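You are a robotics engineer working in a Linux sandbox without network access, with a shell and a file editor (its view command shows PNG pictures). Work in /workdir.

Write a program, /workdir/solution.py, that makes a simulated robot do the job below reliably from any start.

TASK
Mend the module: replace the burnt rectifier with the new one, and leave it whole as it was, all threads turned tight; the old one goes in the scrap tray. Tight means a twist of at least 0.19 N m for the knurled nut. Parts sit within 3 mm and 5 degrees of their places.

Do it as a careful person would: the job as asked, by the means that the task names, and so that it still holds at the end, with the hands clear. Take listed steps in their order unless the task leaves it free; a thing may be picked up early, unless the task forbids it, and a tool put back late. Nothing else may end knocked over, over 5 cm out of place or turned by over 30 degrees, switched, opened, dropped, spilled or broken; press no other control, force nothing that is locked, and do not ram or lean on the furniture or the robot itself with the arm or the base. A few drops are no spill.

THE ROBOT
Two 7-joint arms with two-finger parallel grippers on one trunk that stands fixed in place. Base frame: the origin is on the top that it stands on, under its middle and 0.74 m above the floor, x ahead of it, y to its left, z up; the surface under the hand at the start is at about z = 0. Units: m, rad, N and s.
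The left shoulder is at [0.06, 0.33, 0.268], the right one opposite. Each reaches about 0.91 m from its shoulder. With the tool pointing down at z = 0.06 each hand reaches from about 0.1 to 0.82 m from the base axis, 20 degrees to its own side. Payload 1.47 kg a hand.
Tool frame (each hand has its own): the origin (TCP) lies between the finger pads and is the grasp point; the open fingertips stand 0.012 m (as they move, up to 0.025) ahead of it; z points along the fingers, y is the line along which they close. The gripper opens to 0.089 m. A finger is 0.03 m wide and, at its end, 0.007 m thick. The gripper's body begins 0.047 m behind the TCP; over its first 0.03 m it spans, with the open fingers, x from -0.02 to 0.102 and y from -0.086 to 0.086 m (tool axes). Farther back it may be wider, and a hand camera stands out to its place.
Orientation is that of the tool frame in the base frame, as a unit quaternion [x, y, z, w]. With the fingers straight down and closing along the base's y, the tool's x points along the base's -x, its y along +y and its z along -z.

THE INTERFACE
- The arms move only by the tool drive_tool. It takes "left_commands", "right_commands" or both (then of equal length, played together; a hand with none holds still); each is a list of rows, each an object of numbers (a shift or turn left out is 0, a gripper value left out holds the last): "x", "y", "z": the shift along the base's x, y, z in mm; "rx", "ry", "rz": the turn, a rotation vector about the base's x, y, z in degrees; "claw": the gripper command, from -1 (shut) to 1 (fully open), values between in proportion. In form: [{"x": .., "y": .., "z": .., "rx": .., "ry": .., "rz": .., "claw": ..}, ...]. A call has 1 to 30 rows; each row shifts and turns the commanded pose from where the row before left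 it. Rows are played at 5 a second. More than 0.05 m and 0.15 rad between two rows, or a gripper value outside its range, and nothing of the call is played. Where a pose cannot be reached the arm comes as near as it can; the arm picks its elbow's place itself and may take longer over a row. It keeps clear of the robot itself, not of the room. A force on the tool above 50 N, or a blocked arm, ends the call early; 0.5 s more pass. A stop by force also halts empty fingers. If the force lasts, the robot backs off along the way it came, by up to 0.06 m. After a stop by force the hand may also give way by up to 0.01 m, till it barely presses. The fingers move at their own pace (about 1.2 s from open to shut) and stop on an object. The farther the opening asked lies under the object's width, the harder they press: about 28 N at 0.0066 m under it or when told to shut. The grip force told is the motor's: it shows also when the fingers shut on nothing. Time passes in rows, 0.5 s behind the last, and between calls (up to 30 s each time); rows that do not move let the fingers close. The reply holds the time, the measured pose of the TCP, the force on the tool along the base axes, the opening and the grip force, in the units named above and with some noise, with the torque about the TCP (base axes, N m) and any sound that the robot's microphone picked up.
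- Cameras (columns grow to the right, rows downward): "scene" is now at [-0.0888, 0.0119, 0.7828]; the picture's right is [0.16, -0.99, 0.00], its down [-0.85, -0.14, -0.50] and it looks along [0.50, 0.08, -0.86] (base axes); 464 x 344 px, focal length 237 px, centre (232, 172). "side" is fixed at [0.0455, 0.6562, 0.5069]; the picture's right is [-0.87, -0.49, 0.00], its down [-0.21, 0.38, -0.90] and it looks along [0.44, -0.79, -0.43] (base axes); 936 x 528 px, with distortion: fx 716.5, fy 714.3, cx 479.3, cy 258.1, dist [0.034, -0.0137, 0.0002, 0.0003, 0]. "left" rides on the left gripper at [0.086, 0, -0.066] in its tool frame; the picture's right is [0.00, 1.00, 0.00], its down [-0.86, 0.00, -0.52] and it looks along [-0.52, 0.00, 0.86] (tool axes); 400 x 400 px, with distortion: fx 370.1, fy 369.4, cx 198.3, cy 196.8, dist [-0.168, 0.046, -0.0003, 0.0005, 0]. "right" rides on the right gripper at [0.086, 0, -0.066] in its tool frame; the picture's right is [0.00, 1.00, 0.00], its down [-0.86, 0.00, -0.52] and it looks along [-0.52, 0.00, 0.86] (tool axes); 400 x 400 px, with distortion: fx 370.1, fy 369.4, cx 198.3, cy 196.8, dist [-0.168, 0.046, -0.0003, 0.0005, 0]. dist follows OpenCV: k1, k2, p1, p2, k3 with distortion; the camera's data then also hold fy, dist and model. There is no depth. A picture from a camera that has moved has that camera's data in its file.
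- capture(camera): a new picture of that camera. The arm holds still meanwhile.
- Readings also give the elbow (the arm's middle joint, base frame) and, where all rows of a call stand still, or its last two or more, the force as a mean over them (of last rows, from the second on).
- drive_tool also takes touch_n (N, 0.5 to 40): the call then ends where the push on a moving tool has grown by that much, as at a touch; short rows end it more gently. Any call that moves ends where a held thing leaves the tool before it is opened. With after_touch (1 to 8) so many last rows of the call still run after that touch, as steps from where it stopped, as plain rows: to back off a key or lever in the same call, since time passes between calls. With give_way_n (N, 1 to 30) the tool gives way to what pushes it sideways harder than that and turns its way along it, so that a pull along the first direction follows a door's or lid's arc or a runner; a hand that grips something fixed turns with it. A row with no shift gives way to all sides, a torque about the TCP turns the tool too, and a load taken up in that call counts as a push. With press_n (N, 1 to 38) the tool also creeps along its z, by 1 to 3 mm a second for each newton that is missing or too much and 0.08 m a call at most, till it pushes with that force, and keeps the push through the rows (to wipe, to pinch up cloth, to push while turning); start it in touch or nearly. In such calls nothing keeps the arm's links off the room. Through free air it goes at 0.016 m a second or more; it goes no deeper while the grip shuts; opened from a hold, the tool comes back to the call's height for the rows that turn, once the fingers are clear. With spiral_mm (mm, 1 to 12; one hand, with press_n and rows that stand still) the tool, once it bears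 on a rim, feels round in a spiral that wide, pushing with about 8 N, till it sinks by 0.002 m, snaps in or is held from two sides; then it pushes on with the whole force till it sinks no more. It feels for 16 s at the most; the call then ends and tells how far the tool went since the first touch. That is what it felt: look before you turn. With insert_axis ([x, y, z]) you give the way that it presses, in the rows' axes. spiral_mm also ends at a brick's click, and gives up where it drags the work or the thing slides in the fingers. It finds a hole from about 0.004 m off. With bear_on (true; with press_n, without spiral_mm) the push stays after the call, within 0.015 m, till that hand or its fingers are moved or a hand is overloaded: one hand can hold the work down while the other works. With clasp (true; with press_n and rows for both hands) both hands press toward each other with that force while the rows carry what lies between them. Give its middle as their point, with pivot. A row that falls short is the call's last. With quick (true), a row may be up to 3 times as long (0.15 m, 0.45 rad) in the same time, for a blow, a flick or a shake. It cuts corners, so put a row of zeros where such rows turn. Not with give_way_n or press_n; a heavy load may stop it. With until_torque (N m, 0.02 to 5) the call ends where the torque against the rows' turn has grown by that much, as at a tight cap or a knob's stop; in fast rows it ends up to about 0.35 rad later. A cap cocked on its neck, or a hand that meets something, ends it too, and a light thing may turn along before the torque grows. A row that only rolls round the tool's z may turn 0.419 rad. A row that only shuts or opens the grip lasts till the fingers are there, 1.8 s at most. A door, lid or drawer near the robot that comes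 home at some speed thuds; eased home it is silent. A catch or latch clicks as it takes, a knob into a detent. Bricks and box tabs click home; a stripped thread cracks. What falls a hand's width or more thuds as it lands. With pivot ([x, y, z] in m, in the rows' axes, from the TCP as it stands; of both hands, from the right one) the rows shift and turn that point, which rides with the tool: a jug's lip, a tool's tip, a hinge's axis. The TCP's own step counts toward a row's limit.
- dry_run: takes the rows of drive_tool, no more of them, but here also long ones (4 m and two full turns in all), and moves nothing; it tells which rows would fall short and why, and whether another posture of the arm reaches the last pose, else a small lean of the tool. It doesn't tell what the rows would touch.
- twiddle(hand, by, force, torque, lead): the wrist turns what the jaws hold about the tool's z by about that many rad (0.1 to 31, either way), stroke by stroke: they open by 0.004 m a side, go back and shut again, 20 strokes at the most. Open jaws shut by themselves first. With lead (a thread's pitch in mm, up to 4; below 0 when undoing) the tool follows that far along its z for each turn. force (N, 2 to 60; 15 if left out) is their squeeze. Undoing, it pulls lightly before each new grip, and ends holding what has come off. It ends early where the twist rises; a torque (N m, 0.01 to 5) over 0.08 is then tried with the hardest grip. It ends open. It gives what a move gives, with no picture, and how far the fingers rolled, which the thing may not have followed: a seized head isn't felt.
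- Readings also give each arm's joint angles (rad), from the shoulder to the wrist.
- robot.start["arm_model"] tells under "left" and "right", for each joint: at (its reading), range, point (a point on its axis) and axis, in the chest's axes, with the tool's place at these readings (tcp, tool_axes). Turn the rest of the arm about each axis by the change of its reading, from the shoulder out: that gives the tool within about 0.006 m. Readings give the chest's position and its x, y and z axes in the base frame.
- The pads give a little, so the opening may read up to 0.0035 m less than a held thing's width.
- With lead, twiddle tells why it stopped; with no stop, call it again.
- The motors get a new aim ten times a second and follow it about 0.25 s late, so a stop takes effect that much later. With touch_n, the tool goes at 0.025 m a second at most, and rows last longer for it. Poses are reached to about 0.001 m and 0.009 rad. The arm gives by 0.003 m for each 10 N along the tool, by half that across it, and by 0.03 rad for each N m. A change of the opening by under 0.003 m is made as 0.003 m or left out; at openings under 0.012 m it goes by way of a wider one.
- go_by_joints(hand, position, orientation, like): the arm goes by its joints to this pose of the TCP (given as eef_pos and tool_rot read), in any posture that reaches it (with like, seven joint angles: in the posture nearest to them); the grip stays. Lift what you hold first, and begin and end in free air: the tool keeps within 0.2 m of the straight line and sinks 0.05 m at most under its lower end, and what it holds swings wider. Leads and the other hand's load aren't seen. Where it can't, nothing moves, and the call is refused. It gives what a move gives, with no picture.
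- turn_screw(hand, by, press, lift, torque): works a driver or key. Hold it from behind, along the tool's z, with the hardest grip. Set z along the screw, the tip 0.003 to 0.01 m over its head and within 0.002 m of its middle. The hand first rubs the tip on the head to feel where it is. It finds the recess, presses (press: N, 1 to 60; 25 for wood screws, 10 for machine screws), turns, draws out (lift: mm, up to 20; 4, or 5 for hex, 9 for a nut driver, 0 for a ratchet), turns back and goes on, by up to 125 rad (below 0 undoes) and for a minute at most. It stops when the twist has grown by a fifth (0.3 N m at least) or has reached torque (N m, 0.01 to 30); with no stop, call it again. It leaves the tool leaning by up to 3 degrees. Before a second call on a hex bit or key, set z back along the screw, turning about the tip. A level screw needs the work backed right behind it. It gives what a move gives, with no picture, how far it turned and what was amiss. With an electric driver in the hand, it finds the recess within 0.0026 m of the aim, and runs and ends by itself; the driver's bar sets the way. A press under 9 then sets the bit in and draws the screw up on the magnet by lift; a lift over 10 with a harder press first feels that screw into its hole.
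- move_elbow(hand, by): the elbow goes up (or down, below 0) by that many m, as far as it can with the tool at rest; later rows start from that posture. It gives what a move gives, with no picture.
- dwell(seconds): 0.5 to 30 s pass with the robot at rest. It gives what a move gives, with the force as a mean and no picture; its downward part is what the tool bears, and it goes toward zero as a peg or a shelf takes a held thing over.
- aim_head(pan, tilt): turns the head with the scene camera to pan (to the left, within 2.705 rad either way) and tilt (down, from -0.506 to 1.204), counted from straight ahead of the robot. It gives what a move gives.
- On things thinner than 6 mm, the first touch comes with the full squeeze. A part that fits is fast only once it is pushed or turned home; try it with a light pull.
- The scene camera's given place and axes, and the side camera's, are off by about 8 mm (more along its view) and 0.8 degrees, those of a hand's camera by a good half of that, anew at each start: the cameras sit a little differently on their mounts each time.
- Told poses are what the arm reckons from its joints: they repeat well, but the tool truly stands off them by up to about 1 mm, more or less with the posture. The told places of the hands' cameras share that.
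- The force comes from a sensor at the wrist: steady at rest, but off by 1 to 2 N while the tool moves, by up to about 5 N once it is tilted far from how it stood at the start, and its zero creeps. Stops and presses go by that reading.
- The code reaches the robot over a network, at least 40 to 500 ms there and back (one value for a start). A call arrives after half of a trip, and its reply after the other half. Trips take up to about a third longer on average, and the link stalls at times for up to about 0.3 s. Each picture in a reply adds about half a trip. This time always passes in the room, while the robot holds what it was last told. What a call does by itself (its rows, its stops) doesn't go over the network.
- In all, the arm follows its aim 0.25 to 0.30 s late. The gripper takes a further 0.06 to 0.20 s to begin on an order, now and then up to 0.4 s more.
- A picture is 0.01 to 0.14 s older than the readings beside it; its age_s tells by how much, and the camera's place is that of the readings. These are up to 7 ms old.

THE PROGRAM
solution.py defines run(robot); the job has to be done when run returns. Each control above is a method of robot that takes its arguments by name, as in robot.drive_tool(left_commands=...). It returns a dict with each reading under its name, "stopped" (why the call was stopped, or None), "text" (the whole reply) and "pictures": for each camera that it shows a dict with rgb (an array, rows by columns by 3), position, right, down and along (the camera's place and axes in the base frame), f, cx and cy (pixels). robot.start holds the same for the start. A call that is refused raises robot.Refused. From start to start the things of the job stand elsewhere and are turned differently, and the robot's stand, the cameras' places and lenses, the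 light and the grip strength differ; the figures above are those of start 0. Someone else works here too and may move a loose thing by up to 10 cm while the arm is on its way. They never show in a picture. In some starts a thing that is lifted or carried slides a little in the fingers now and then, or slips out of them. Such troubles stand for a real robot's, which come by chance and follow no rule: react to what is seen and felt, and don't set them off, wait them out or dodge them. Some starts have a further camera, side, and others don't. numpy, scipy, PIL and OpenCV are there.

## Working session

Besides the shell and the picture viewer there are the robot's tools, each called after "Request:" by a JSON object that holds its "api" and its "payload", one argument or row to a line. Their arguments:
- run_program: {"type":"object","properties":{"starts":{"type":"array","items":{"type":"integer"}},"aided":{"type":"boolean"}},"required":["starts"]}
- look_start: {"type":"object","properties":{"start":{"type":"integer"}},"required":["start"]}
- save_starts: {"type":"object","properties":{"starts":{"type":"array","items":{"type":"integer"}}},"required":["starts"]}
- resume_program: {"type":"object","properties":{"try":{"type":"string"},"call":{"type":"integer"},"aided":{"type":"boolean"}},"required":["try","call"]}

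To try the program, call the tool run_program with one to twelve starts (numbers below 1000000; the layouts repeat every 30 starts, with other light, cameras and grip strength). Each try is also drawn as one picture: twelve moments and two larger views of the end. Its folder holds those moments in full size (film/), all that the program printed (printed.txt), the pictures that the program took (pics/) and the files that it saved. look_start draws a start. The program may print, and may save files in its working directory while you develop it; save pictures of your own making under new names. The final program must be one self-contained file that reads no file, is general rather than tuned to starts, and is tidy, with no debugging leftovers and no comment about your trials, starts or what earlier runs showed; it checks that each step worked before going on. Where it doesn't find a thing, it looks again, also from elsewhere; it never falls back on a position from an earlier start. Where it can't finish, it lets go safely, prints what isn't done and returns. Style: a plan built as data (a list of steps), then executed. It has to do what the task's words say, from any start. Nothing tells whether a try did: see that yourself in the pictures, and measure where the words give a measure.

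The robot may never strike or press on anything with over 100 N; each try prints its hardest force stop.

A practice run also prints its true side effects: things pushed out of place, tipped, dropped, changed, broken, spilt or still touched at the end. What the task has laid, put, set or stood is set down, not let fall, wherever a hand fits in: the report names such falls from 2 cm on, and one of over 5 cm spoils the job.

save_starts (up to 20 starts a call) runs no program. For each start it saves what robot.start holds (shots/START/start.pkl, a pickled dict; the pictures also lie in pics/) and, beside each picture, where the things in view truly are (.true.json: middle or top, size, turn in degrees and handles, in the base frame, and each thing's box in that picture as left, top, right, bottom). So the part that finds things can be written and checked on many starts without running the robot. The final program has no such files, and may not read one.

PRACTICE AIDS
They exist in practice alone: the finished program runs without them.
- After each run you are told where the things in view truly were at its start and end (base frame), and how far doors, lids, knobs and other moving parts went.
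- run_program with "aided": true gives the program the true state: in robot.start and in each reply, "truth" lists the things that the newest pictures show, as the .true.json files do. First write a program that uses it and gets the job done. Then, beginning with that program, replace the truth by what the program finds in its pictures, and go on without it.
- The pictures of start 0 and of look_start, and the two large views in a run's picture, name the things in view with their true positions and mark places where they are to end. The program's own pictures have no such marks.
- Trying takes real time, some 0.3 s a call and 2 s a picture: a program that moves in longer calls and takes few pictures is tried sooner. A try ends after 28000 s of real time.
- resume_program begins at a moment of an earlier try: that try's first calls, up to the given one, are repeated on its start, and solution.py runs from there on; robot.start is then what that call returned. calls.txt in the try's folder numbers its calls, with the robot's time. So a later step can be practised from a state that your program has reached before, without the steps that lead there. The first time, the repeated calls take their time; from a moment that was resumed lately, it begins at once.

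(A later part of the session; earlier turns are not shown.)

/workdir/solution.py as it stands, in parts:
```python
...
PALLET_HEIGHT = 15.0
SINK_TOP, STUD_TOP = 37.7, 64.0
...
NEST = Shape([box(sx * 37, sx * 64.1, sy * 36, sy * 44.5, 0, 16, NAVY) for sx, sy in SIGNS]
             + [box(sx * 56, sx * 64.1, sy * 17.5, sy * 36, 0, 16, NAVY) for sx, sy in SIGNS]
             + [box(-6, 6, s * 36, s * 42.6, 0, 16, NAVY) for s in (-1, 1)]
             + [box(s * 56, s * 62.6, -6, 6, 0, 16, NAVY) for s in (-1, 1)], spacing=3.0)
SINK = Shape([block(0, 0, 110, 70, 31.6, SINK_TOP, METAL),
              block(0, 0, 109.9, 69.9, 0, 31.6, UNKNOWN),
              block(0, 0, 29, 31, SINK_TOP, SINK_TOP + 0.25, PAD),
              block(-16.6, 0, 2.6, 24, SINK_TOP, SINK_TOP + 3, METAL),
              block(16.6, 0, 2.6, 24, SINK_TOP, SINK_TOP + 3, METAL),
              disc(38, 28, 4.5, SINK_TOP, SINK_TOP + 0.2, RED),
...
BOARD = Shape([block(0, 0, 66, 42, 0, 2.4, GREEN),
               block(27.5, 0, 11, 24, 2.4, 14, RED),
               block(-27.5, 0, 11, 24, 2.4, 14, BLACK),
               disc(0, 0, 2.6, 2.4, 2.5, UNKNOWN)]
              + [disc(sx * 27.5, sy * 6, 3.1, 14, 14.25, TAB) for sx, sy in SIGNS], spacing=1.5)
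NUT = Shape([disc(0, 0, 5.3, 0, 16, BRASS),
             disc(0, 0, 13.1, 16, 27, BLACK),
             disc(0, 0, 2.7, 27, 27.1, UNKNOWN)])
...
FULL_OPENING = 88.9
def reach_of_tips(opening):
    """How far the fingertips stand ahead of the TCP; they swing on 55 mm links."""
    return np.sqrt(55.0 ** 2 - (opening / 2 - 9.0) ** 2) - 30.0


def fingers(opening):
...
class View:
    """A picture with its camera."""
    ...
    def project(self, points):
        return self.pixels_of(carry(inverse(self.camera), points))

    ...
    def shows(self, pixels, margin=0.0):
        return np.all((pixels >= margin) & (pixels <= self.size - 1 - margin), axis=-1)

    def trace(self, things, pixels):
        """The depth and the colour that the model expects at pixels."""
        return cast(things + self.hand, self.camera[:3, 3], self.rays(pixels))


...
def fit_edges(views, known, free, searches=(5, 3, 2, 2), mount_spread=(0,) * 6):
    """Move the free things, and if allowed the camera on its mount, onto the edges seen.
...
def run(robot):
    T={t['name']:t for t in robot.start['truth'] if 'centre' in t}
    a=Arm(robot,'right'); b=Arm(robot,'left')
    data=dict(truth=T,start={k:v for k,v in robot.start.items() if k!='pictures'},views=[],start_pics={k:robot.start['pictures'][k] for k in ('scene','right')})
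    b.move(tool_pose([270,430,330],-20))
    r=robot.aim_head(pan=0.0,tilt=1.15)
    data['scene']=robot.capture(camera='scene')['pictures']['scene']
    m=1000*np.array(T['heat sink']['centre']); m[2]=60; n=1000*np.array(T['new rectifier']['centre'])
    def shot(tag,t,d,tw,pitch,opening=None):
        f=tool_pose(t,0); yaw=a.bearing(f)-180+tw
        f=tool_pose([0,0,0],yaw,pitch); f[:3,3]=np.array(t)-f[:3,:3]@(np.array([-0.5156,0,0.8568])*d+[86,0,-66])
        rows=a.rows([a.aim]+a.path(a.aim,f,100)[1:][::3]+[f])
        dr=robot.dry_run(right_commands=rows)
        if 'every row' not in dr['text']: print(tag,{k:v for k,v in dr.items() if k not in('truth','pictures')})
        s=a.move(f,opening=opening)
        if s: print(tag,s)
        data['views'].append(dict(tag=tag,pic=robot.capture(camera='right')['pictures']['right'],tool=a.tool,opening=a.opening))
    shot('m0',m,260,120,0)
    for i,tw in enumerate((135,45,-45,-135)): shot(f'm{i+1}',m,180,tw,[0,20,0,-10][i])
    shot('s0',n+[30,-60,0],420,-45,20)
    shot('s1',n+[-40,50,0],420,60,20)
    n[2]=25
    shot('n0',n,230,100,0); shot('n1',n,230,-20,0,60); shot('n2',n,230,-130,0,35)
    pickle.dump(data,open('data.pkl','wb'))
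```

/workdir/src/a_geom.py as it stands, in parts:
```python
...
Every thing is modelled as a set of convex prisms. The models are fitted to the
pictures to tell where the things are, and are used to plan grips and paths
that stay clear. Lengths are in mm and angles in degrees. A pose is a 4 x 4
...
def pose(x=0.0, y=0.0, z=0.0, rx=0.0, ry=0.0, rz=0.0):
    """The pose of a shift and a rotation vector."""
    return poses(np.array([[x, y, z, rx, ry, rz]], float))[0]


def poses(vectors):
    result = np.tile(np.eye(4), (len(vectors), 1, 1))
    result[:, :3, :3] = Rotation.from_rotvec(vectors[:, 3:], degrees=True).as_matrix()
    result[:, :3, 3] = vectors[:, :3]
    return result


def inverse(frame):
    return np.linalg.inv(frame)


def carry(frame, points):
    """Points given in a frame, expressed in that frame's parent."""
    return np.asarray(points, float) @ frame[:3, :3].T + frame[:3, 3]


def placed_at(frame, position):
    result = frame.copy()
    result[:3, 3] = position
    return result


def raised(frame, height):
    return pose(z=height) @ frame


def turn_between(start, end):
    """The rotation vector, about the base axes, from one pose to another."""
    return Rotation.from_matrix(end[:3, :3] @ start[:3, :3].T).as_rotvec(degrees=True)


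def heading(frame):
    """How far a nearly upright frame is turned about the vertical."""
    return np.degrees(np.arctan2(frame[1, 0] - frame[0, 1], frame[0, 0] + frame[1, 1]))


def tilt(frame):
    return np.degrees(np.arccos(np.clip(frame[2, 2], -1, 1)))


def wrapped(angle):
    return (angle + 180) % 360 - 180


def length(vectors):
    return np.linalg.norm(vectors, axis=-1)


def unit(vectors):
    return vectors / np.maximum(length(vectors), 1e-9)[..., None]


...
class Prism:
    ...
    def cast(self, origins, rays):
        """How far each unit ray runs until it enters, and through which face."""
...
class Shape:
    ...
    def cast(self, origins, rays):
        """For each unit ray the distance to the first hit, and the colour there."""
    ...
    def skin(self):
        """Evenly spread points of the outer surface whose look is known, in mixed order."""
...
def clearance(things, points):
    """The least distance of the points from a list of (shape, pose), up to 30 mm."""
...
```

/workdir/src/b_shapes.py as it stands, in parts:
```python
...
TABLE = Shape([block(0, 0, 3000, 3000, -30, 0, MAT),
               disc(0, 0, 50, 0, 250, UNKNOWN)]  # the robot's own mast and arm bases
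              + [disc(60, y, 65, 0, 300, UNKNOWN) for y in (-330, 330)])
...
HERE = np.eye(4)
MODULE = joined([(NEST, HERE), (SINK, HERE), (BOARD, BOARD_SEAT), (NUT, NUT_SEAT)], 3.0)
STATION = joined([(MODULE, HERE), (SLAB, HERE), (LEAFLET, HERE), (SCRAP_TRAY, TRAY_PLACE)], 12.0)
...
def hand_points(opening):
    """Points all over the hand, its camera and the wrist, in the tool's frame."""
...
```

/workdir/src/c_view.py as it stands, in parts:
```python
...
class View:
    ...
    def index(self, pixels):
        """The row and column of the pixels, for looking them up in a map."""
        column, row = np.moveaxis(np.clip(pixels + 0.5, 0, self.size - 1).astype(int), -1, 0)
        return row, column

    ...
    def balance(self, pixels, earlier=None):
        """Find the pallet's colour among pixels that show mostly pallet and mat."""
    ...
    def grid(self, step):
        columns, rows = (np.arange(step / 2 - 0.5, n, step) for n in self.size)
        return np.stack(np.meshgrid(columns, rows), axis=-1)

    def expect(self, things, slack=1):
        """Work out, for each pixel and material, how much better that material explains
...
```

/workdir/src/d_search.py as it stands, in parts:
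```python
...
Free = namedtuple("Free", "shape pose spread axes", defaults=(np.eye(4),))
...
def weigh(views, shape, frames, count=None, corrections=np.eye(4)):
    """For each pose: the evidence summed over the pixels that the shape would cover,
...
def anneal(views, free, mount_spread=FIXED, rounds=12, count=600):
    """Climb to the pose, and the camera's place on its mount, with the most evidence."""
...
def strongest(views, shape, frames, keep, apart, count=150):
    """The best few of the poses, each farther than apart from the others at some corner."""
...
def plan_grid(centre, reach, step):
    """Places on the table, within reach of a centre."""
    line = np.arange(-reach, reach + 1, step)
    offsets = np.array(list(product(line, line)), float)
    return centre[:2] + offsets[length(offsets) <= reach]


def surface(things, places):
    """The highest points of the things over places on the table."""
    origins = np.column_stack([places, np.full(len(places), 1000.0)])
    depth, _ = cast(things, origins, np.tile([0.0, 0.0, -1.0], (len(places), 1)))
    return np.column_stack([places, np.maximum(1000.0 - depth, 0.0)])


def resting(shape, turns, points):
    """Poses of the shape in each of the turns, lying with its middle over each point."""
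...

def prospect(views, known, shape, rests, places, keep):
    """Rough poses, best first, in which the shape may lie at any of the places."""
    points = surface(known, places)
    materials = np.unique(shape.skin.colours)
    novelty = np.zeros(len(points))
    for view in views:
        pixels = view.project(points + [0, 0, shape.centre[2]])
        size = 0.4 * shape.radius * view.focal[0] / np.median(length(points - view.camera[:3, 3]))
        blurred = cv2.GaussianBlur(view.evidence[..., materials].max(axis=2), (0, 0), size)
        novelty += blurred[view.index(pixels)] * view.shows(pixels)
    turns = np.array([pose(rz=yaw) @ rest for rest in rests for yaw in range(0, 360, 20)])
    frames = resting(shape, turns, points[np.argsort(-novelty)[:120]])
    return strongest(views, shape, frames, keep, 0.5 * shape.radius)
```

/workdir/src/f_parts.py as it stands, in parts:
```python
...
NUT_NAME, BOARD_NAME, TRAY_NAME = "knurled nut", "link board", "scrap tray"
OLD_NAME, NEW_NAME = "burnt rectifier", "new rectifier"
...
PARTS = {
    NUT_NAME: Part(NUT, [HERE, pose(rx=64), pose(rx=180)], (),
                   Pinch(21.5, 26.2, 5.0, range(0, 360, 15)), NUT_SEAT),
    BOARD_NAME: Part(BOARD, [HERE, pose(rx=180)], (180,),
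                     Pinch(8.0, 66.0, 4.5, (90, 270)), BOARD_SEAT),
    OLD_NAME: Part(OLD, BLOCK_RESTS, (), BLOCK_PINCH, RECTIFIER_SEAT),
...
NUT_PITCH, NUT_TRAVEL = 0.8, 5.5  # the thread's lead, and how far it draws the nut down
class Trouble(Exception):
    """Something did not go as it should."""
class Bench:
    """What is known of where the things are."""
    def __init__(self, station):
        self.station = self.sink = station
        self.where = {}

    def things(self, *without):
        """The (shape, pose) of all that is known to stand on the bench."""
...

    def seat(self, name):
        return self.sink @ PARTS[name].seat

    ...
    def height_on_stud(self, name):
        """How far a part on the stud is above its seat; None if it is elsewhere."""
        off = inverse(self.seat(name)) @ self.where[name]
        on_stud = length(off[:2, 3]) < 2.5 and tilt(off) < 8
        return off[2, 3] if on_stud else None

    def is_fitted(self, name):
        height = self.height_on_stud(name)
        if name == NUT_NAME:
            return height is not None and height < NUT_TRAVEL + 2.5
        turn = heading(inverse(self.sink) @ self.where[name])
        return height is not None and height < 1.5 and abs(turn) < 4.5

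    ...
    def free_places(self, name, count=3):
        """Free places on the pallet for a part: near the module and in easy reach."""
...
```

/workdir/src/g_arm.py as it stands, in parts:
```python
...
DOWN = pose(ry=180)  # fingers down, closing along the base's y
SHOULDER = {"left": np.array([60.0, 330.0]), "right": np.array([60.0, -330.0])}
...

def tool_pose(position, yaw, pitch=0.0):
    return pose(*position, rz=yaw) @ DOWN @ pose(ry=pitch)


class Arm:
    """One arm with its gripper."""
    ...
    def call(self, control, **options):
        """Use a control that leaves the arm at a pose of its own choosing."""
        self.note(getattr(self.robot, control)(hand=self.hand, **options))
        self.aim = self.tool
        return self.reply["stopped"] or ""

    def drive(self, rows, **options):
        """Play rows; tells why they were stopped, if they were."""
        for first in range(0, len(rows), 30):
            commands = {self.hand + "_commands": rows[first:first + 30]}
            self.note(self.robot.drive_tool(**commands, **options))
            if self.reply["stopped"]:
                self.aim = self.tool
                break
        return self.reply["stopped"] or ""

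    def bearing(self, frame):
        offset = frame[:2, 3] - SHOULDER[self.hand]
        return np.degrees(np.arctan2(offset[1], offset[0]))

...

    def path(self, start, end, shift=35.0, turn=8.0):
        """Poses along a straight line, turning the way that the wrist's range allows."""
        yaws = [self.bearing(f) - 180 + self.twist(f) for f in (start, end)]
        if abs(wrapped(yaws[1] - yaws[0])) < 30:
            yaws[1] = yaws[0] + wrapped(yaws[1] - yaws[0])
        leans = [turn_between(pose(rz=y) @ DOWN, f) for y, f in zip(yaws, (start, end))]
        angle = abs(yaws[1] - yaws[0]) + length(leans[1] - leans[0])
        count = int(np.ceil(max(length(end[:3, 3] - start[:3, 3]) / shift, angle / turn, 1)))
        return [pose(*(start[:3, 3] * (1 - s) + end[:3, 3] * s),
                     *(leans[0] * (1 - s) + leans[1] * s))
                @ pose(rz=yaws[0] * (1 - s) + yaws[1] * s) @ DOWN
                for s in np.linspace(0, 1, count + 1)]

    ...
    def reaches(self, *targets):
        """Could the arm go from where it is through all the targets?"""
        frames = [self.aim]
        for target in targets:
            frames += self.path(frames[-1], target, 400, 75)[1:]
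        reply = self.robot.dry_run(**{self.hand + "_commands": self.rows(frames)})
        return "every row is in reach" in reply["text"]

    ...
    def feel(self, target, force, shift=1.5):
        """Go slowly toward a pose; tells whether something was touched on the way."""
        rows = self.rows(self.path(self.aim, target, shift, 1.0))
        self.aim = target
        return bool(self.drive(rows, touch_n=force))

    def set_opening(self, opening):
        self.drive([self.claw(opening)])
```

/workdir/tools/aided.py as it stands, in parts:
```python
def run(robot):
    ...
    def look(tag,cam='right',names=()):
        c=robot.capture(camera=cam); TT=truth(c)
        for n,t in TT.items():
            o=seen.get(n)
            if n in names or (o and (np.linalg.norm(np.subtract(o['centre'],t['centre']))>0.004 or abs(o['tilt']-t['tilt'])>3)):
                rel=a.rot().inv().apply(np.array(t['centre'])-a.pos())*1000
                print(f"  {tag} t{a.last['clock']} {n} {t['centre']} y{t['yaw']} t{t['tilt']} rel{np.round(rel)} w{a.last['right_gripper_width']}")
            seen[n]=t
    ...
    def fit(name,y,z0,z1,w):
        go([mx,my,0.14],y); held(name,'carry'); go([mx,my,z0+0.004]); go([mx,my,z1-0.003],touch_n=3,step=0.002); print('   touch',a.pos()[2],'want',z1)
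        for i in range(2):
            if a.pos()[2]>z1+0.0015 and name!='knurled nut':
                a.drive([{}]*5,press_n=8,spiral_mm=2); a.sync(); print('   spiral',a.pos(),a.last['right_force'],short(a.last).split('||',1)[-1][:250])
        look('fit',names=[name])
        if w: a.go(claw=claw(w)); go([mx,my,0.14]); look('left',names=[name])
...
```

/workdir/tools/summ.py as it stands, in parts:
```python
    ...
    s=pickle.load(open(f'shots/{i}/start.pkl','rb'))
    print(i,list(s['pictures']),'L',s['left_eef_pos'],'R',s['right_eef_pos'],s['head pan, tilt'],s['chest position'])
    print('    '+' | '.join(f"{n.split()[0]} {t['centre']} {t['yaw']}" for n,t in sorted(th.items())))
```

```bash
cd /workdir && python3 - <<'E'
s=open('src/a_geom.py').read()
s=s.replace("""    return np.degrees(np.arctan2(frame[1, 0] - frame[0, 1], frame[0, 0] + frame[1, 1]))""","""    return np.degrees(np.arctan2(frame[..., 1, 0] - frame[..., 0, 1],
                                 frame[..., 0, 0] + frame[..., 1, 1]))""")
s=s.replace("np.clip(frame[2, 2], -1, 1)","np.clip(frame[..., 2, 2], -1, 1)")
open('src/a_geom.py','w').write(s)
s=open('src/g_arm.py').read()
s=s.replace("""        offset = frame[:2, 3] - SHOULDER[self.hand]
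        return np.degrees(np.arctan2(offset[1], offset[0]))""","""        offset = frame[..., :2, 3] - SHOULDER[self.hand]
        return np.degrees(np.arctan2(offset[..., 1], offset[..., 0]))""")
s=s.replace('''    def path(self''','''    def upright_at(self, position, twist):
        """The pose with the fingers straight down and the wrist at a twist."""
        return pose(*position, rz=self.bearing(pose(*position)) - 180 + twist) @ DOWN

    def path(self''')
s=s.replace('''def tool_pose(position, yaw, pitch=0.0):
    return pose(*position, rz=yaw) @ DOWN @ pose(ry=pitch)


''','')
open('src/g_arm.py','w').write(s)
s=open('src/d_search.py').read()
a=s.index("def prospect")
s=s[:a]+'''def novel_spots(views, known, shape, places, count):
    """Points of the bench, best first, at which the shape's colours show unexpectedly."""
    points = surface(known, places)
    materials = np.unique(shape.skin.colours)
    novelty = np.zeros(len(points))
    for view in views:
        pixels = view.project(points + [0, 0, shape.centre[2]])
        size = 0.4 * shape.radius * view.focal[0] / np.median(length(points - view.camera[:3, 3]))
        blurred = cv2.GaussianBlur(np.maximum(view.evidence[..., materials].max(axis=2), 0), (0, 0), size)
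        novelty += blurred[view.index(pixels)] * view.shows(pixels)
    spots = []
    while len(spots) < count and novelty.max() > 0.5:
        spots.append(points[novelty.argmax()])
        novelty[length(points - spots[-1]) < 1.2 * shape.radius] = 0
    return spots


def prospect(views, known, shape, rests, spot, keep):
    """Rough poses, best first, in which the shape may lie near a spot."""
    points = surface(known, plan_grid(spot, 0.6 * shape.radius, 0.15 * shape.radius))
    turns = np.array([pose(rz=yaw) @ rest for rest in rests for yaw in range(0, 360, 15)])
    return strongest(views, shape, resting(shape, turns, points), keep, 0.45 * shape.radius)


'''
open('src/d_search.py','w').write(s)
E
cat > src/h_hand.py <<'E'
# ------------------------------------------------- the hand and its camera

CAMERA_PLACE, CAMERA_AXIS = np.array([86.0, 0.0, -66.0]), unit(np.array([-0.52, 0.0, 0.86]))
MOUNT_SPREAD = (3, 3, 8, 0.5, 0.5, 0.5)
ANYHOW, FLAT = (3, 3, 3, 12, 12, 12), (4, 4, 0.2, 0, 0, 6)  # how far a guess may be off
ON_STUD, IN_FINGERS = (0.5, 0.5, 4, 1, 1, 3), (3, 0.3, 4, 0.3, 5, 0.3)
FREE_HEIGHT = PALLET_HEIGHT + 32  # above any loose part
TWISTS = range(-135, 136, 15)

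Load = namedtuple("Load", "name pose")  # the pose is in the tool's frame
# lead: by how much the evidence for this pose exceeds that for its twins.
Sighting = namedtuple("Sighting", "pose quality support lead")


def recognise(views, known, part, guesses, spread, axes=HERE):
    """Settle the best of some guesses onto the pictures; None if the part is not there."""
    def best_of(frames):
        total, area = weigh(views, part.shape, np.array(frames))
        best = total.argmax()
        return frames[best], total[best] / (area[best] + 50), total[best] - np.delete(total, best)

    def twins(frame):
        return [frame @ pose(rz=turn) for turn in (0, *part.twins)]

    if not guesses:
        return None
    frame, _, _ = best_of([anneal(views, Free(part.shape, g, spread, axes))[0] for g in guesses])
    frame, _, _ = best_of(twins(frame))
    fit = fit_edges(views, known, [Free(part.shape, frame, np.divide(spread, 2), axes)])
    frame, quality, leads = best_of(twins(fit.poses[0]))
    return Sighting(frame, quality, fit.support[0], leads.min(initial=np.inf))


def convincing(sighting):
    return sighting is not None and sighting.quality > 0.7 and sighting.support > 0.25


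def levelled(frame, shape, known):
    """The pose, set exactly upright on what lies under it if it is nearly so."""
    middle = carry(frame, shape.centre)
    flat = resting(shape, pose(rz=heading(frame))[None], surface(known, middle[None, :2]))[0]
    return flat if tilt(frame) < 6 and abs(flat[2, 3] - frame[2, 3]) < 2.5 else frame


class Hand:
    """The working hand: what it carries, where it can go and what its camera sees."""

    def __init__(self, arm, bench):
        self.arm, self.bench = arm, bench
        self.load = None
        self.mount = HERE
        self.pallet_colour = None

    def things(self, *without):
        carried = [] if self.load is None or self.load.name in without else [
            (PARTS[self.load.name].shape, self.arm.tool @ self.load.pose)]
        return self.bench.things(*without) + carried

    def is_free(self, tool, opening):
        """Would the hand and its load be in free air there?"""
        points = hand_points(round(opening))
        if self.load:
            points = np.vstack([points, carry(self.load.pose, PARTS[self.load.name].shape.hull_points)])
        points = carry(tool, points)
        return points[:, 2].min() > FREE_HEIGHT and clearance(self.bench.things(), points) > 9

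    def route(self, target, opening):
        """The two corners of the lowest free way up, across and down to a pose."""
        def above(frame):
            for height in range(0, 300, 4):
                if self.is_free(raised(frame, height), opening):
                    return raised(frame, height)
            raise Trouble("there is no room for the hand")

        ends = above(self.arm.aim), above(target)
        for level in np.arange(min(end[2, 3] for end in ends), 450, 12):
            up, over = (raised(end, max(level - end[2, 3], 0)) for end in ends)
            if all(self.is_free(frame, opening) for frame in self.arm.path(up, over, 12, 6)):
                return up, over
        raise Trouble("there is no free way for the hand")

    def travel(self, target, opening=None):
        """Go to a pose through free air, and change the opening once clear of things."""
        up, over = self.route(target, max(self.arm.opening, opening or 0))
        if up[2, 3] > self.arm.aim[2, 3] + 1:
            self.arm.move(up, shift=8 if self.load else 25)
        self.arm.move(over, target, opening=opening, shift=25 if self.load else 40)
        if opening is not None and abs(opening - self.arm.opening) > 3:
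            self.arm.set_opening(opening)

    def look(self):
        picture = self.arm.robot.capture(camera=self.arm.hand)["pictures"][self.arm.hand]
        view = View(picture, self.mount, [(fingers(self.arm.opening), self.arm.tool)])
        pixels = view.grid(8).reshape(-1, 2)
        _, expected = view.trace(self.things(), pixels)
        view.balance(pixels[expected == PALLET], self.pallet_colour)
        self.pallet_colour = view.pallet_colour
        return view

    def look_at(self, point, distance, twists=TWISTS, pitch=0.0, unlike=()):
        """Take a picture of a point with the nearest twist of the wrist that shows it, from
        a side unlike those of some earlier views. None if the hand cannot get there."""
        opening = None if self.load else FULL_OPENING
        sides = [unit(view.camera[:3, 3] - point) for view in unlike]
        now = self.arm.twist(self.arm.aim)
        for far, twist in product((distance, distance + 50), sorted(twists, key=lambda t: abs(t - now))):
            tool = self.arm.upright_at(point, twist) @ pose(ry=pitch) @ pose(*-(CAMERA_PLACE + far * CAMERA_AXIS))
            eye = carry(tool, CAMERA_PLACE)
            side = unit(eye - point)
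            if (all(side @ other < np.cos(np.radians(38)) for other in sides)
                    and cast(self.bench.things(), eye, -side[None])[0][0] > far - 30
                    and self.is_free(tool, opening or self.arm.opening) and self.arm.reaches(tool)):
                self.travel(tool, opening)
                return self.look()
        return None

    def survey(self, name, views, known, centre, reach, keep):
        """Rough poses of a part in views that cover a round patch of the bench."""
        part = PARTS[name]
        for view in views:
            view.expect(known)
        spots = novel_spots(views, known, part.shape, plan_grid(centre, reach, 5), keep)
        return [prospect(views, known, part.shape, part.rests, spot, 5) for spot in spots]

    def examine(self, name, point):
        """Look closely at a point from several sides; tells whether the part is there."""
        part, known, views = PARTS[name], self.things(name), []
        for _ in range(3):
            view = self.look_at(point, 120 + 2.5 * part.shape.radius, unlike=views)
            if view is None:
                break
            views.append(view)
            if len(views) < 2:
                continue
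            guesses = sum(self.survey(name, views, known, point, 30, 2), [])
            if part.seat is not None and length(point[:2] - self.bench.sink[:2, 3]) < 20:
                guesses += [raised(self.bench.seat(name), height) for height in (0, 5, 11)]
            seen = recognise(views, known, part, guesses, ANYHOW if part.pinch else FLAT)
            if convincing(seen) and seen.lead > 250:
                self.bench.where[name] = levelled(seen.pose, part.shape, known)
                return True
        return False

    def locate(self, name, near):
        """Find a part wherever it lies: first near a point, then all round the module."""
        self.bench.where.pop(name, None)
        shape, known = PARTS[name].shape, self.things(name)
        ring = [carry(self.bench.station @ pose(rz=a), [200, 0, 0]) for a in (0, -90, 180, -45, -135)]
        sides = (range(-135, 0, 15), range(15, 136, 15))
        for centre, twists in [(near, s) for s in sides] + [(c, s) for s in sides for c in ring]:
            view = self.look_at(np.array([*centre[:2], PALLET_HEIGHT]), 400, twists, pitch=18)
            if view is None:
                continue
            guesses = np.array([g[0] for g in self.survey(name, [view], known, centre, 300, 8) if g])
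            if not len(guesses):
                continue
            total, area = weigh([view], shape, guesses)
            for best in np.argsort(-total)[:2]:
                if total[best] > 0.9 * area[best] and self.examine(name, carry(guesses[best], shape.centre)):
                    return
        raise Trouble(f"the {name} is nowhere to be seen")

    def confirm(self, name):
        """Check from here that a part is where it is thought to be, and note its exact pose.
        If it is not, look for it. Tells whether it was where it was thought to be."""
        part, known, thought = PARTS[name], self.things(name), self.bench.where[name]
        on_stud = part.seat is not None and self.bench.height_on_stud(name) is not None
        view = self.look()
        view.expect(known)
        seen = recognise([view], known, part, [thought], ON_STUD if on_stud else FLAT)
        if convincing(seen) and length(carry(seen.pose, part.shape.centre) - self.bench.middle(name)) < 6:
            turn = wrapped(heading(seen.pose @ inverse(thought)))
            if name == NUT_NAME and tilt(thought) < 8:
                self.bench.where[name] = placed_at(thought, seen.pose[:3, 3])
                return True
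            if abs(turn) < 8:
                self.bench.where[name] = seen.pose
                return True
        middle = self.bench.middle(name)
        del self.bench.where[name]
        if not self.examine(name, middle):
            self.locate(name, middle)
        return False


E
cat > src/i_job.py <<'E'
# ------------------------------------------------------------------ the job

ASIDE, IN_TRAY, FITTED, TURNED_UP = "aside", "in the tray", "fitted", "turned up"
HOVER = pose(z=-45)  # from a grip back along the fingers, to where the camera sees the part
TIGHT = 0.3  # N m; the task asks for 0.19

# grip: the tool's pose in the part's frame. target: the part's pose where it is put.
Move = namedtuple("Move", "grip opening goal target")


@cache
def grips_of(name):
    """All ways to take a part: the tool's poses in its frame, the openings and the costs."""
    pinch, rows = PARTS[name].pinch, []
    for yaw, lean, offset, depth, gap in product(pinch.yaws, range(-180, 180, 10),
                                                 (0, -6, 6, -12, 12), (1.0, 0.4), (7.0, 3.5)):
        tips = depth * pinch.depth - reach_of_tips(pinch.width)
        rows.append([0, 0, pinch.height, 0, 0, yaw, 0, 0, 0, 0, lean, 0, offset, 0, tips, 0, 0, 0,
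                     pinch.width + 2 * gap, abs(offset) / 3 + 4 * (1 - depth) + (7 - gap) / 2])
    rows = np.array(rows)
    frames = poses(rows[:, :6]) @ DOWN @ poses(rows[:, 6:12]) @ poses(rows[:, 12:18])
    return frames, rows[:, 18], rows[:, 19]


class Job:
    """The actions that the plan is made of. Each one starts from whatever state it meets."""

    def __init__(self, robot):
        self.robot = robot
        self.arm = Arm(robot, "right")
        self.bench = self.hand = None

    # ---- finding the work

    def park_left_arm(self):
        left = Arm(self.robot, "left")
        left.move(pose(270, 430, 330, rz=-20) @ DOWN)

    def station_guesses(self):
        """Likely poses of the station, from the head's camera turned ever further aside."""
        places = plan_grid(np.array([380.0, 0.0]), 320, 20)
        points = np.column_stack([places, np.full(len(places), PALLET_HEIGHT)])
        frames = np.array([pose(*p, rz=yaw) for p in points for yaw in range(0, 360, 10)])
        for pan in (0.0, 0.5, -0.5):
            self.robot.aim_head(pan=pan, tilt=1.15)
            view = View(self.robot.capture(camera="scene")["pictures"]["scene"])
            pixels = view.project(points)
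            view.balance(pixels[view.shows(pixels)])
            view.expect([(TABLE, HERE)])
            guesses = [anneal([view], Free(STATION, guess, (15, 15, 0, 0, 0, 6)), count=1500)[0]
                       for guess in strongest([view], STATION, frames, 3, 100, 400)]
            if guesses:
                yield guesses[weigh([view], STATION, np.array(guesses))[0].argmax()]

    def find_module(self):
        for station in self.station_guesses():
            self.bench = Bench(station)
            self.hand = Hand(self.arm, self.bench)
            if self.measure_module():
                return
        raise Trouble("the module is nowhere to be seen")

    def assume_whole(self, station):
        self.bench.station = self.bench.sink = station
        self.bench.where = {name: self.bench.seat(name) for name in (OLD_NAME, BOARD_NAME, NUT_NAME)}

    def measure_module(self):
        """Look at the module from all sides. That gives its pose, and also how the camera
        sits on the hand. Tells whether the module was there."""
        bench, hand = self.bench, self.hand
        module = (NEST, SINK, OLD_NAME, BOARD_NAME, NUT_NAME)
        self.assume_whole(bench.station)
        first = hand.look_at(carry(bench.sink, [0, 0, 55]), 260, range(90, 136, 15))
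        if first is None:
            return False
        first.expect(bench.things(*module), slack=8)
        frames = np.array([placed_at(pose(rz=turn) @ bench.station, [*place, PALLET_HEIGHT])
                           for place in plan_grid(bench.station[:3, 3], 70, 6)
                           for turn in range(-12, 13, 4)])
        found = strongest([first], MODULE, frames, 1, 0, 400)
        if not found:
            return False
        self.assume_whole(found[0])
        views = [first] + [hand.look_at(carry(bench.sink, [0, 0, 55]), 180, [twist, 0.8 * twist], pitch)
                           for twist, pitch in ((135, 0), (45, 20), (-45, 0), (-135, -10))]
        views = [view for view in views if view is not None]
        for view in views:
            view.expect(bench.things(*module), slack=4)
        station, mount = anneal(views, Free(MODULE, bench.station, (5, 5, 0, 0, 0, 3)), MOUNT_SPREAD, 15)
        self.assume_whole(station)
        for view in views:
            view.camera = view.camera @ mount
        slight = (1, 1, 0.3, 0, 0, 1)
        fit = fit_edges(views, bench.things(NEST, SINK, BOARD_NAME, NUT_NAME),
                        [Free(NEST, station, slight), Free(SINK, station, slight),
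                         Free(BOARD, bench.where[BOARD_NAME], (1, 1, 0.3, 0, 0, 3)),
                         Free(NUT, bench.where[NUT_NAME], (1, 1, 0.3, 0, 0, 0))],
                        (8, 5, 3, 2, 2), MOUNT_SPREAD)
        hand.mount = mount @ fit.correction
        bench.station, bench.sink, bench.where[BOARD_NAME], bench.where[NUT_NAME] = fit.poses
        bench.where[OLD_NAME] = bench.seat(OLD_NAME)
        return len(views) >= 4 and min(fit.support) > 0.3

    def find(self, name):
        """Make sure that a part is either held or known to lie somewhere."""
        if name not in self.bench.where and not self.holds(name):
            self.hand.locate(name, self.bench.last_seen.get(name, self.bench.sink[:3, 3]))

    def holds(self, name):
        return self.hand.load is not None and self.hand.load.name == name

    # ---- choosing how to move a part

    def targets(self, name, goal):
        """The poses in which a part may be put for a goal, and what each one costs."""
        part, bench = PARTS[name], self.bench
        if goal == FITTED:
            seat = bench.seat(name)
            if name == NUT_NAME:
                return [(seat @ pose(z=NUT_TRAVEL, rz=yaw), 0) for yaw in range(0, 360, 30)]
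            if name == BOARD_NAME:  # its slots have to meet the rectifier's tabs
                seat = seat @ pose(rz=heading(inverse(bench.sink) @ bench.where[NEW_NAME]))
            return [(seat, 0)]
        if goal == IN_TRAY:
            places, rests = [carry(bench.where[TRAY_NAME], [0, 0, 4])], part.rests
        else:
            places, rests = bench.free_places(name), part.rests[:1]
            if goal == TURNED_UP:
                rests = [rest for rest in part.rests if tilt(rest) < tilt(self.pose_of(name)) - 45]
        turns = np.array([pose(rz=yaw) @ rest for rest in rests for yaw in range(0, 360, 20)])
        return [(frame, rank) for rank, place in enumerate(places) if rests
                for frame in resting(part.shape, turns, place[None])]

    def pose_of(self, name):
        return self.arm.tool @ self.hand.load.pose if self.holds(name) else self.bench.where[name]

    def has_room(self, name, tool, opening):
        """Can the hand come to a pose along its fingers and close there, touching only the part?"""
        things, width = self.bench.things(name), PARTS[name].pinch.width
        return all(clearance(things, carry(tool @ pose(z=-back), hand_points(round(gap)))) > least
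                   for back, gap, least in [(0, width, 1.2), (0, opening, 1.2), (4, opening, 2.2),
                                            (15, opening, 2.2), (30, opening, 2.2), (45, opening, 4)])

    def choose(self, name, goal):
        """The easiest grip and target that have room and are in reach; None if there are none."""
        arm, width, held = self.arm, PARTS[name].pinch.width, self.holds(name)
        grips, openings, costs = ((inverse(self.hand.load.pose)[None], np.array([width]), np.zeros(1))
                                  if held else grips_of(name))
        takes = self.pose_of(name) @ grips
        slants = np.degrees(np.arcsin(np.minimum(np.abs(takes[:, 2, 1]), 1)))
        costs = costs + tilt(takes @ DOWN) / 12 + slants / 6 + (arm.twist(takes) / 130) ** 4
        fit = np.flatnonzero(held | (tilt(takes @ DOWN) < 65) & (slants < 40) & (np.abs(arm.twist(takes)) < 155))
        options = []
        for target, cost in self.targets(name, goal):
            puts = target @ grips[fit]
            lean, twist = tilt(puts @ DOWN), arm.twist(puts)
            total = (costs[fit] + cost + lean / 12 + np.abs(puts[:, 2, 1]) * 20 + (twist / 130) ** 4
                     + np.abs(twist - arm.twist(takes[fit])) / 120)
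            good = (lean < 65) & (np.abs(twist) < 155)
            if goal == FITTED:
                good &= (lean < (12 if held else 3)) & (np.abs(inverse(grips[fit])[:, 0, 3]) < 9)
            options += [(t, g, target) for t, g in zip(total[good], fit[good])]
        can_take = cache(lambda g: held or self.has_room(name, takes[g], openings[g])
                         and arm.reaches(takes[g] @ HOVER, takes[g]))
        trials = 0
        for _, g, target in sorted(options, key=lambda option: option[0]):
            if not can_take(g):
                continue
            put = target @ grips[g]
            if self.has_room(name, put, width + 8) and arm.reaches(put @ HOVER, put):
                return Move(grips[g], openings[g], goal, target)
            trials += 1
            if trials > 1500:
                break
        return None

    # ---- moving a part

    def straddle(self, name, grip, opening):
        """Bring the open fingers round a part, after a last look that it is still there."""
        self.hand.travel(self.bench.where[name] @ grip @ HOVER, opening)
        if not self.hand.confirm(name):
            raise Trouble(f"the {name} had moved")
        tool = self.bench.where[name] @ grip
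        self.arm.move(tool @ pose(z=-32), within=0.8)
        if self.arm.feel(tool, 5, shift=3):
            self.arm.move(self.arm.tool @ HOVER)
            self.bench.lose(name)
            raise Trouble(f"the fingers met something on their way to the {name}")

    def take(self, name, move):
        self.straddle(name, move.grip, move.opening)
        self.arm.set_opening(0)
        if abs(self.arm.opening - PARTS[name].pinch.width) > 4:
            self.arm.set_opening(move.opening)
            self.arm.move(self.arm.tool @ HOVER)
            self.bench.lose(name)
            raise Trouble(f"the fingers did not close on the {name} as they should")
        self.hand.load = Load(name, inverse(move.grip))
        del self.bench.where[name]

    def check_load(self, view):
        """Measure how the load sits in the fingers now."""
        name, held = self.hand.load
        tool, known = self.arm.tool, self.hand.things(name)
        view.expect(known)
        seen = recognise([view], known, PARTS[name], [tool @ held], IN_FINGERS, tool)
        if not convincing(seen) or length(turn_between(tool @ held, seen.pose)) > 45:
            self.let_go()
            raise Trouble(f"the {name} did not sit in the fingers as it should")
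        self.hand.load = Load(name, inverse(tool) @ seen.pose)

    def tool_for(self, target):
        return target @ inverse(self.hand.load.pose)

    def set_down(self, move):
        name = self.hand.load.name
        self.hand.travel(raised(self.tool_for(move.target), 34))
        self.check_load(self.hand.look())
        if move.goal == IN_TRAY and not self.hand.confirm(TRAY_NAME):
            raise Trouble("the tray had moved")
        tool = self.tool_for(move.target)
        if not self.has_room(name, tool, self.arm.opening + 8):
            raise Trouble(f"the {name} has shifted in the fingers")
        self.arm.move(raised(tool, 30))
        if not self.arm.feel(raised(tool, 5), 4, shift=4):
            self.arm.feel(raised(tool, -4), 3, shift=1)
        self.release(move.target[2, 3])

    def set_on_stud(self, move):
        name, bench, arm = self.hand.load.name, self.bench, self.arm
        to_top = carry(bench.sink, [0, 0, STUD_TOP])[2] - move.target[2, 3]
        self.hand.travel(raised(self.tool_for(move.target), to_top + 12))
        view = self.hand.look()
        self.check_load(view)
        fit = fit_edges([view], self.hand.things(SINK), [Free(SINK, bench.sink, (1, 1, 0, 0, 0, 0.7))])
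        shift = fit.poses[0] @ inverse(bench.sink) if fit.support[0] > 0.3 else HERE
        bench.shift_module(shift)
        tool = self.tool_for(shift @ move.target)
        if tilt(tool @ DOWN) > 12 or not self.has_room(name, tool, arm.opening + 8):
            raise Trouble(f"the {name} has shifted in the fingers")
        arm.move(raised(tool, to_top + 4), within=0.4)
        arm.feel(raised(tool, -2), 4)
        for width in (2, 2, 3.5):
            self.check_grip()
            if arm.tool[2, 3] < tool[2, 3] + 1.5:
                break
            arm.press(8, width)
        if arm.tool[2, 3] > tool[2, 3] + to_top - 2.5:
            raise Trouble(f"the {name} did not go over the stud")
        self.release()

    def release(self, height=None):
        """Open the fingers, draw back, and see where the load has come to stand."""
        self.check_grip()
        name, held = self.hand.load
        frame = self.arm.tool @ held
        if height is not None:
            frame[2, 3] = height
        self.arm.set_opening(PARTS[name].pinch.width + 8)
        self.hand.load, self.bench.where[name] = None, frame
        self.arm.move(self.arm.tool @ HOVER, shift=10)
        self.hand.confirm(name)

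    def check_grip(self):
        """Notice a load that has slipped out."""
        if self.hand.load and self.arm.opening < 4:
            name, held = self.hand.load
            self.hand.load = None
            self.bench.last_seen[name] = (self.arm.tool @ held)[:3, 3]
            raise Trouble(f"the {name} slipped out of the fingers")

    def let_go(self):
        """Set the load down on a free place by touch alone, however it sits in the fingers."""
        name = self.hand.load.name
        place = self.bench.free_places(name)[0]
        twist = np.clip(self.arm.twist(self.arm.aim), -135, 135)
        tool = self.arm.upright_at(place + [0, 0, reach_of_tips(self.arm.opening)], twist)
        self.hand.travel(raised(tool, 2 * PARTS[name].shape.radius))
        self.arm.feel(tool, 4, shift=2)
        self.arm.set_opening(min(self.arm.opening + 20, FULL_OPENING))
        self.hand.load, self.bench.last_seen[name] = None, place
        self.arm.move(self.arm.tool @ HOVER, shift=10)

    def bring(self, name, goal):
        """Move a part to its goal, by way of the pallet if no one grip serves for that."""
        arrived = {ASIDE: self.bench.is_aside, IN_TRAY: self.bench.is_in_tray,
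                   FITTED: self.bench.is_fitted}[goal]
        for _ in range(5):
            self.find(name)
            if goal == IN_TRAY:
                self.find(TRAY_NAME)
            if not self.holds(name) and arrived(name):
                return
            move = self.choose(name, goal) or self.choose(name, ASIDE) or self.choose(name, TURNED_UP)
            if move is None:
                if self.holds(name):
                    self.let_go()
                else:
                    self.bench.lose(name)
                raise Trouble(f"no grip on the {name} has room")
            if not self.holds(name):
                self.take(name, move)
            if move.goal == FITTED:
                self.set_on_stud(move)
            else:
                self.set_down(move)
        raise Trouble(f"the {name} does not stay {goal}")

    # ---- the nut's thread

    def straddle_nut(self):
        """Open fingers round the nut, with the wrist in the middle of its range."""
        pinch, nut = PARTS[NUT_NAME].pinch, self.bench.where[NUT_NAME]
        height = pinch.height - pinch.depth + reach_of_tips(pinch.width)
        grip = inverse(nut) @ self.arm.upright_at(nut[:3, 3] + [0, 0, height], 0)
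        self.straddle(NUT_NAME, grip, pinch.width + 12)
        return grip

    def twiddle(self, until, **options):
        """Turn the nut stroke by stroke; tells whether that ended with the words awaited."""
        for _ in range(5):
            stopped = self.arm.call("twiddle", **options)
            if stopped:
                return until in stopped
        return False

    def leave_nut(self):
        """Let go of the nut on the stud, and see how high it stands."""
        pinch, bench = PARTS[NUT_NAME].pinch, self.bench
        tips = self.arm.tool[2, 3] - reach_of_tips(pinch.width)
        bench.where[NUT_NAME][2, 3] = tips - pinch.height + pinch.depth
        self.arm.set_opening(pinch.width + 12)
        self.arm.move(self.arm.tool @ HOVER, shift=10)
        self.hand.confirm(NUT_NAME)

    def undo_nut(self):
        self.find(NUT_NAME)
        if self.holds(NUT_NAME) or not self.bench.is_fitted(NUT_NAME):
            return
        grip = self.straddle_nut()
        if not self.twiddle("come off", by=-31, force=30, lead=-NUT_PITCH):
            self.leave_nut()
            raise Trouble("the nut has not come off")
        self.hand.load = Load(NUT_NAME, inverse(grip))
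        del self.bench.where[NUT_NAME]

    def tighten_nut(self):
        self.bring(NUT_NAME, FITTED)
        self.straddle_nut()
        tight = self.twiddle("rose to the torque", by=31, force=20, lead=NUT_PITCH, torque=TIGHT)
        self.leave_nut()
        height = self.bench.height_on_stud(NUT_NAME)
        if not tight or height is None or height > 1.5:
            raise Trouble("the nut is not yet down and tight")

    # ---- the end

    def inspect(self):
        for name, arrived in ((BOARD_NAME, self.bench.is_fitted), (OLD_NAME, self.bench.is_in_tray)):
            self.find(name)
            if self.hand.look_at(self.bench.middle(name), 180):
                self.hand.confirm(name)
            if not arrived(name):
                raise Trouble(f"the {name} is not in its place")

    def withdraw(self):
        """Leave the hand empty and well above the work."""
        if self.hand is None:
            return
        if self.hand.load:
            self.let_go()
        self.hand.travel(self.arm.upright_at([320, -200, 300], 90), FULL_OPENING)

    def recover(self):
        """After a trouble: find out whether the hand still holds its load."""
        try:
            if self.hand:
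                self.check_grip()
        except Trouble as trouble:
            print(f"  {trouble}")


Step = namedtuple("Step", "words action arguments", defaults=((),))
PLAN = [
    Step("move the left arm out of the way", Job.park_left_arm),
    Step("find the module", Job.find_module),
    Step("find the scrap tray", Job.find, (TRAY_NAME,)),
    Step("find the new rectifier", Job.find, (NEW_NAME,)),
    Step("undo the nut", Job.undo_nut),
    Step("set the nut aside", Job.bring, (NUT_NAME, ASIDE)),
    Step("set the link board aside", Job.bring, (BOARD_NAME, ASIDE)),
    Step("put the burnt rectifier in the scrap tray", Job.bring, (OLD_NAME, IN_TRAY)),
    Step("fit the new rectifier, red corner to red dot", Job.bring, (NEW_NAME, FITTED)),
    Step("fit the link board", Job.bring, (BOARD_NAME, FITTED)),
    Step("set the nut on the stud", Job.bring, (NUT_NAME, FITTED)),
    Step("tighten the nut", Job.tighten_nut),
    Step("look the work over", Job.inspect),
]
ATTEMPTS = 6


def carry_out(job, step):
    """Do a step, trying again after each trouble; tells whether it was done."""
    for _ in range(ATTEMPTS):
        try:
            step.action(job, *step.arguments)
            return True
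        except (Trouble, job.robot.Refused) as trouble:
            print(f"{step.words}: {trouble}")
            job.recover()
    return False


def run(robot):
    job = Job(robot)
    remaining = list(PLAN)
    while remaining and carry_out(job, remaining[0]):
        remaining.pop(0)
    last = Step("take the hand clear", Job.withdraw)
    if not carry_out(job, last):
        remaining.append(last)
    print("Not done: " + "; ".join(step.words for step in remaining) if remaining
          else "The module is mended.")
E
python3 - <<'E'
s=open('/workdir/src/f_parts.py').read()
s=s.replace("""        self.where = {}
""","""        self.where = {}
        self.last_seen = {}
""")
s=s.replace('''    def seat(self, name):''','''    def lose(self, name):
        """Forget a part's pose, so that it is looked for anew."""
        self.last_seen[name] = self.middle(name)
        del self.where[name]

    def shift_module(self, shift):
        """Note that the heat sink, with all that is on its stud, stands a little differently."""
        for name in self.where:
            if self.height_on_stud(name) is not None:
                self.where[name] = shift @ self.where[name]
        self.sink = shift @ self.sink

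    def seat(self, name):''')
s=s.replace('''        off = inverse(self.seat(name)) @ self.where[name]
''','''        if PARTS[name].seat is None:
            return None
        off = inverse(self.seat(name)) @ self.where[name]
''')
open('/workdir/src/f_parts.py','w').write(s)
s=open('/workdir/src/h_hand.py').read()
s=s.replace("on_stud = part.seat is not None and self.bench.height_on_stud","on_stud = self.bench.height_on_stud")
s=s.replace("""        middle = self.bench.middle(name)
        del self.bench.where[name]
        if not self.examine(name, middle):
            self.locate(name, middle)
""","""        self.bench.lose(name)
        if not self.examine(name, self.bench.last_seen[name]):
            self.locate(name)
""")
s=s.replace('''    def locate(self, name, near):
        """Find a part wherever it lies: first near a point, then all round the module."""
        self.bench.where.pop(name, None)
''','''    def locate(self, name):
        """Find a part: first round where it was last seen, then all round the module."""
        near = self.bench.last_seen.get(name, self.bench.sink[:3, 3])
''')
open('/workdir/src/h_hand.py','w').write(s)
s=open('/workdir/src/i_job.py').read()
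s=s.replace("self.hand.locate(name, self.bench.last_seen.get(name, self.bench.sink[:3, 3]))","self.hand.locate(name)")
open('/workdir/src/i_job.py','w').write(s)
s=open('/workdir/src/g_arm.py').read()
s=s.replace('''    def set_opening(self''','''    def press(self, force, width):
        """Push down and feel round in a spiral for a way in, then take the push off again."""
        self.drive([{}] * 5, press_n=force, spiral_mm=width, insert_axis=[0, 0, -1])
        self.aim = self.tool

    def set_opening(self''')
open('/workdir/src/g_arm.py','w').write(s)
E
cat > tools/hook.py <<'E'


# ---- development hooks
import pickle as _pk, time as _time
_LOG=open('log.txt','w',buffering=1); _N=[0]; _TRUTH={}; _JOB=[None]
def _log(*a): print(*a,file=_LOG)
def _p(f): return '(%.1f %.1f %.1f y%.1f t%.1f)'%(*f[:3,3],heading(f),tilt(f))
def _truth(reply):
    for t in reply.get('truth') or []:
        if 'centre' in t: _TRUTH[t['name']]=t
_NAMES={id(p.shape):n for n,p in PARTS.items()}
def _wrap(cls,name,after):
    old=getattr(cls,name) if cls else globals()[name]
    def new(*a,**k):
        r=old(*a,**k); after(r,*a,**k); return r
    if cls: setattr(cls,name,new)
    else: globals()[name]=new
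def _after_rec(r,views,known,part,guesses,spread,axes=None):
    n=_NAMES[id(part.shape)]; t=_TRUTH.get(n)
    if r is None: _log('   rec',n,None); return
    e='' if t is None else 'err %s yaw %.0f tilt %d'%(np.round(carry(r.pose,[0,0,t['size'][2]*500])-1000*np.array(t['centre']),1),wrapped(heading(r.pose)-t['yaw']),t['tilt'])
    _log('   rec',n,[v.n for v in views],_p(r.pose),'q%.2f s%.2f l%.0f'%(r.quality,r.support,r.lead),e,'' if axes is None else 'inhand'+_p(DOWN@inverse(axes)@r.pose))
    _pk.dump(dict(name=n,views=[v.n for v in views],known=[(_SH[id(s)],f) for s,f in known],guesses=guesses,spread=spread,axes=axes,result=tuple(r),truth=t),open('rec%03d_%d.pkl'%(views[-1].n,len(guesses)),'wb'))
_SH={id(v):k for k,v in list(globals().items()) if isinstance(v,Shape)}
_wrap(None,'recognise',_after_rec)
def _after_look(v,hand):
    v.n=_N[0]; _N[0]+=1
    _pk.dump(dict(pic=_LAST[0],mount=hand.mount,tool=hand.arm.tool,opening=hand.arm.opening,ref=v.pallet_colour,things=[(_SH[id(s)],f) for s,f in hand.things()],truth=dict(_TRUTH)),open('v%03d.pkl'%v.n,'wb'))
_wrap(Hand,'look',_after_look)
_wrap(Job,'choose',lambda r,j,n,g:_log(' choose',n,g,None if r is None else 'grip '+_p(r.grip@DOWN)+' open %.0f target '%r.opening+_p(r.target)))
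_wrap(Job,'measure_module',lambda r,j:_log(' module',r,_p(j.bench.sink),'mount',np.round(j.hand.mount[:3,3],1)))
_wrap(Bench,'shift_module',lambda r,b,s:_log('   sink',_p(b.sink)))
_LAST=[None]; _CALLS=[0]
class _Robot:
    def __init__(s,r): s.r=r; s.start=r.start; s.Refused=r.Refused
    def __getattr__(s,n):
        f=getattr(s.r,n)
        def g(**k):
            r=f(**k); _truth(r); _CALLS[0]+=1
            if n=='capture': _LAST[0]=list(r['pictures'].values())[0]
            elif n=='dry_run':
                if 'every row' not in r['text']: _log('   dry',r['text'][:150].replace('\n',' '))
            elif n!='aim_head' and (r['stopped'] or len(k)>1):
                _log('  #%d'%_CALLS[0],n,{a:b for a,b in k.items() if 'commands' not in a and a not in('hand','insert_axis')},'t%.0f'%r['clock'],np.round(1000*np.array(r['right_eef_pos']),1),'F',r['right_force'],'w%.1f'%(1000*r['right_gripper_width']),r.get('fingers rolled',''),(r['stopped'] or '')[:70])
            if 'heard' in r.get('text',''): _log('   HEARD',r['text'][r['text'].index('heard'):][:40].split('\n')[0])
            if 'right_elbow' in r: _ELB.append(r['right_elbow'])
            return r
        return g
_ELB=[]
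_carry_out=carry_out
def carry_out(job,step):
    _log('==',step.words,'call',_CALLS[0],'cpu %.0f'%_time.process_time()); return _carry_out(job,step)
_print=print
def print(*a,**k):
    _print(*a,**k)
    if not k: _print('!!',*a,file=_LOG)
_run=run
def run(robot):
    _truth(robot.start)
    try: _run(_Robot(robot))
    finally: _log('elbow',np.min(_ELB,0),np.max(_ELB,0),'pics',_N[0],'calls',_CALLS[0])
E
cat > build.sh <<'E'
#!/bin/sh
cd /workdir; cat src/[a-z]_*.py > solution.py
for h in "$@"; do cat tools/$h.py >> solution.py; done
python3 -c "import solution" 
E
chmod +x build.sh; ./build.sh hook; rm -f log.txt
```

```text
(no output)
```

Request:
{"api": "run_program", "payload": {
  "starts": [0],
  "aided": true
}}

```text
start 0: the program ran to its end; ended at 845 s after 588 calls; force stops 0; side effects: none; picture: runs/011_start0/film.png
truly, at the start (base frame, m): new rectifier middle [0.369, -0.113, 0.026], turned -96.0 degrees; link board middle [0.313, -0.02, 0.071], turned -90.0 degrees; knurled nut middle [0.313, -0.02, 0.08], turned -90.0 degrees; burnt rectifier middle [0.313, -0.02, 0.063], turned -90.0 degrees; scrap tray top [0.353, 0.145, 0.019], turned -90.0 degrees; leaflet middle [0.564, -0.02, 0.148], turned -90.0 degrees; scrap tray middle [0.353, 0.145, 0.029], turned -90.0 degrees; heat sink middle [0.313, -0.02, 0.047], turned -90.0 degrees; rework pallet middle [0.393, -0.02, 0.016], turned -90.0 degrees
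truly, at the end (base frame, m): new rectifier middle [0.369, -0.113, 0.026], turned -96.0 degrees; link board middle [0.313, -0.02, 0.071], turned -90.0 degrees; knurled nut middle [0.313, -0.02, 0.08], turned -90.0 degrees; burnt rectifier middle [0.313, -0.02, 0.063], turned -90.0 degrees; scrap tray top [0.353, 0.145, 0.019], turned -90.0 degrees; heat sink middle [0.313, -0.02, 0.047], turned -90.0 degrees; rework pallet middle [0.393, -0.02, 0.016], turned -90.0 degrees; leaflet middle [0.564, -0.02, 0.148], turned -90.0 degrees; blue plug middle [0.282, 0.685, 0.007], turned -90.0 degrees; scrap tray middle [0.353, 0.145, 0.029], turned -90.0 degrees
find the scrap tray: the scrap tray is nowhere to be seen
find the scrap tray: the scrap tray is nowhere to be seen
find the scrap tray: the scrap tray is nowhere to be seen
find the scrap tray: the scrap tray is nowhere to be seen
find the scrap tray: the scrap tray is nowhere to be seen
find the scrap tray: the scrap tray is nowhere to be seen
Not done: find the scrap tray; find the new rectifier; undo the nut; set the nut aside; set the link board aside; put the burnt rectifier in the scrap tray; fit the new rectifier, red corner to red dot; fit the link board; set the nut on the stud; tighten the nut; look the work over
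```

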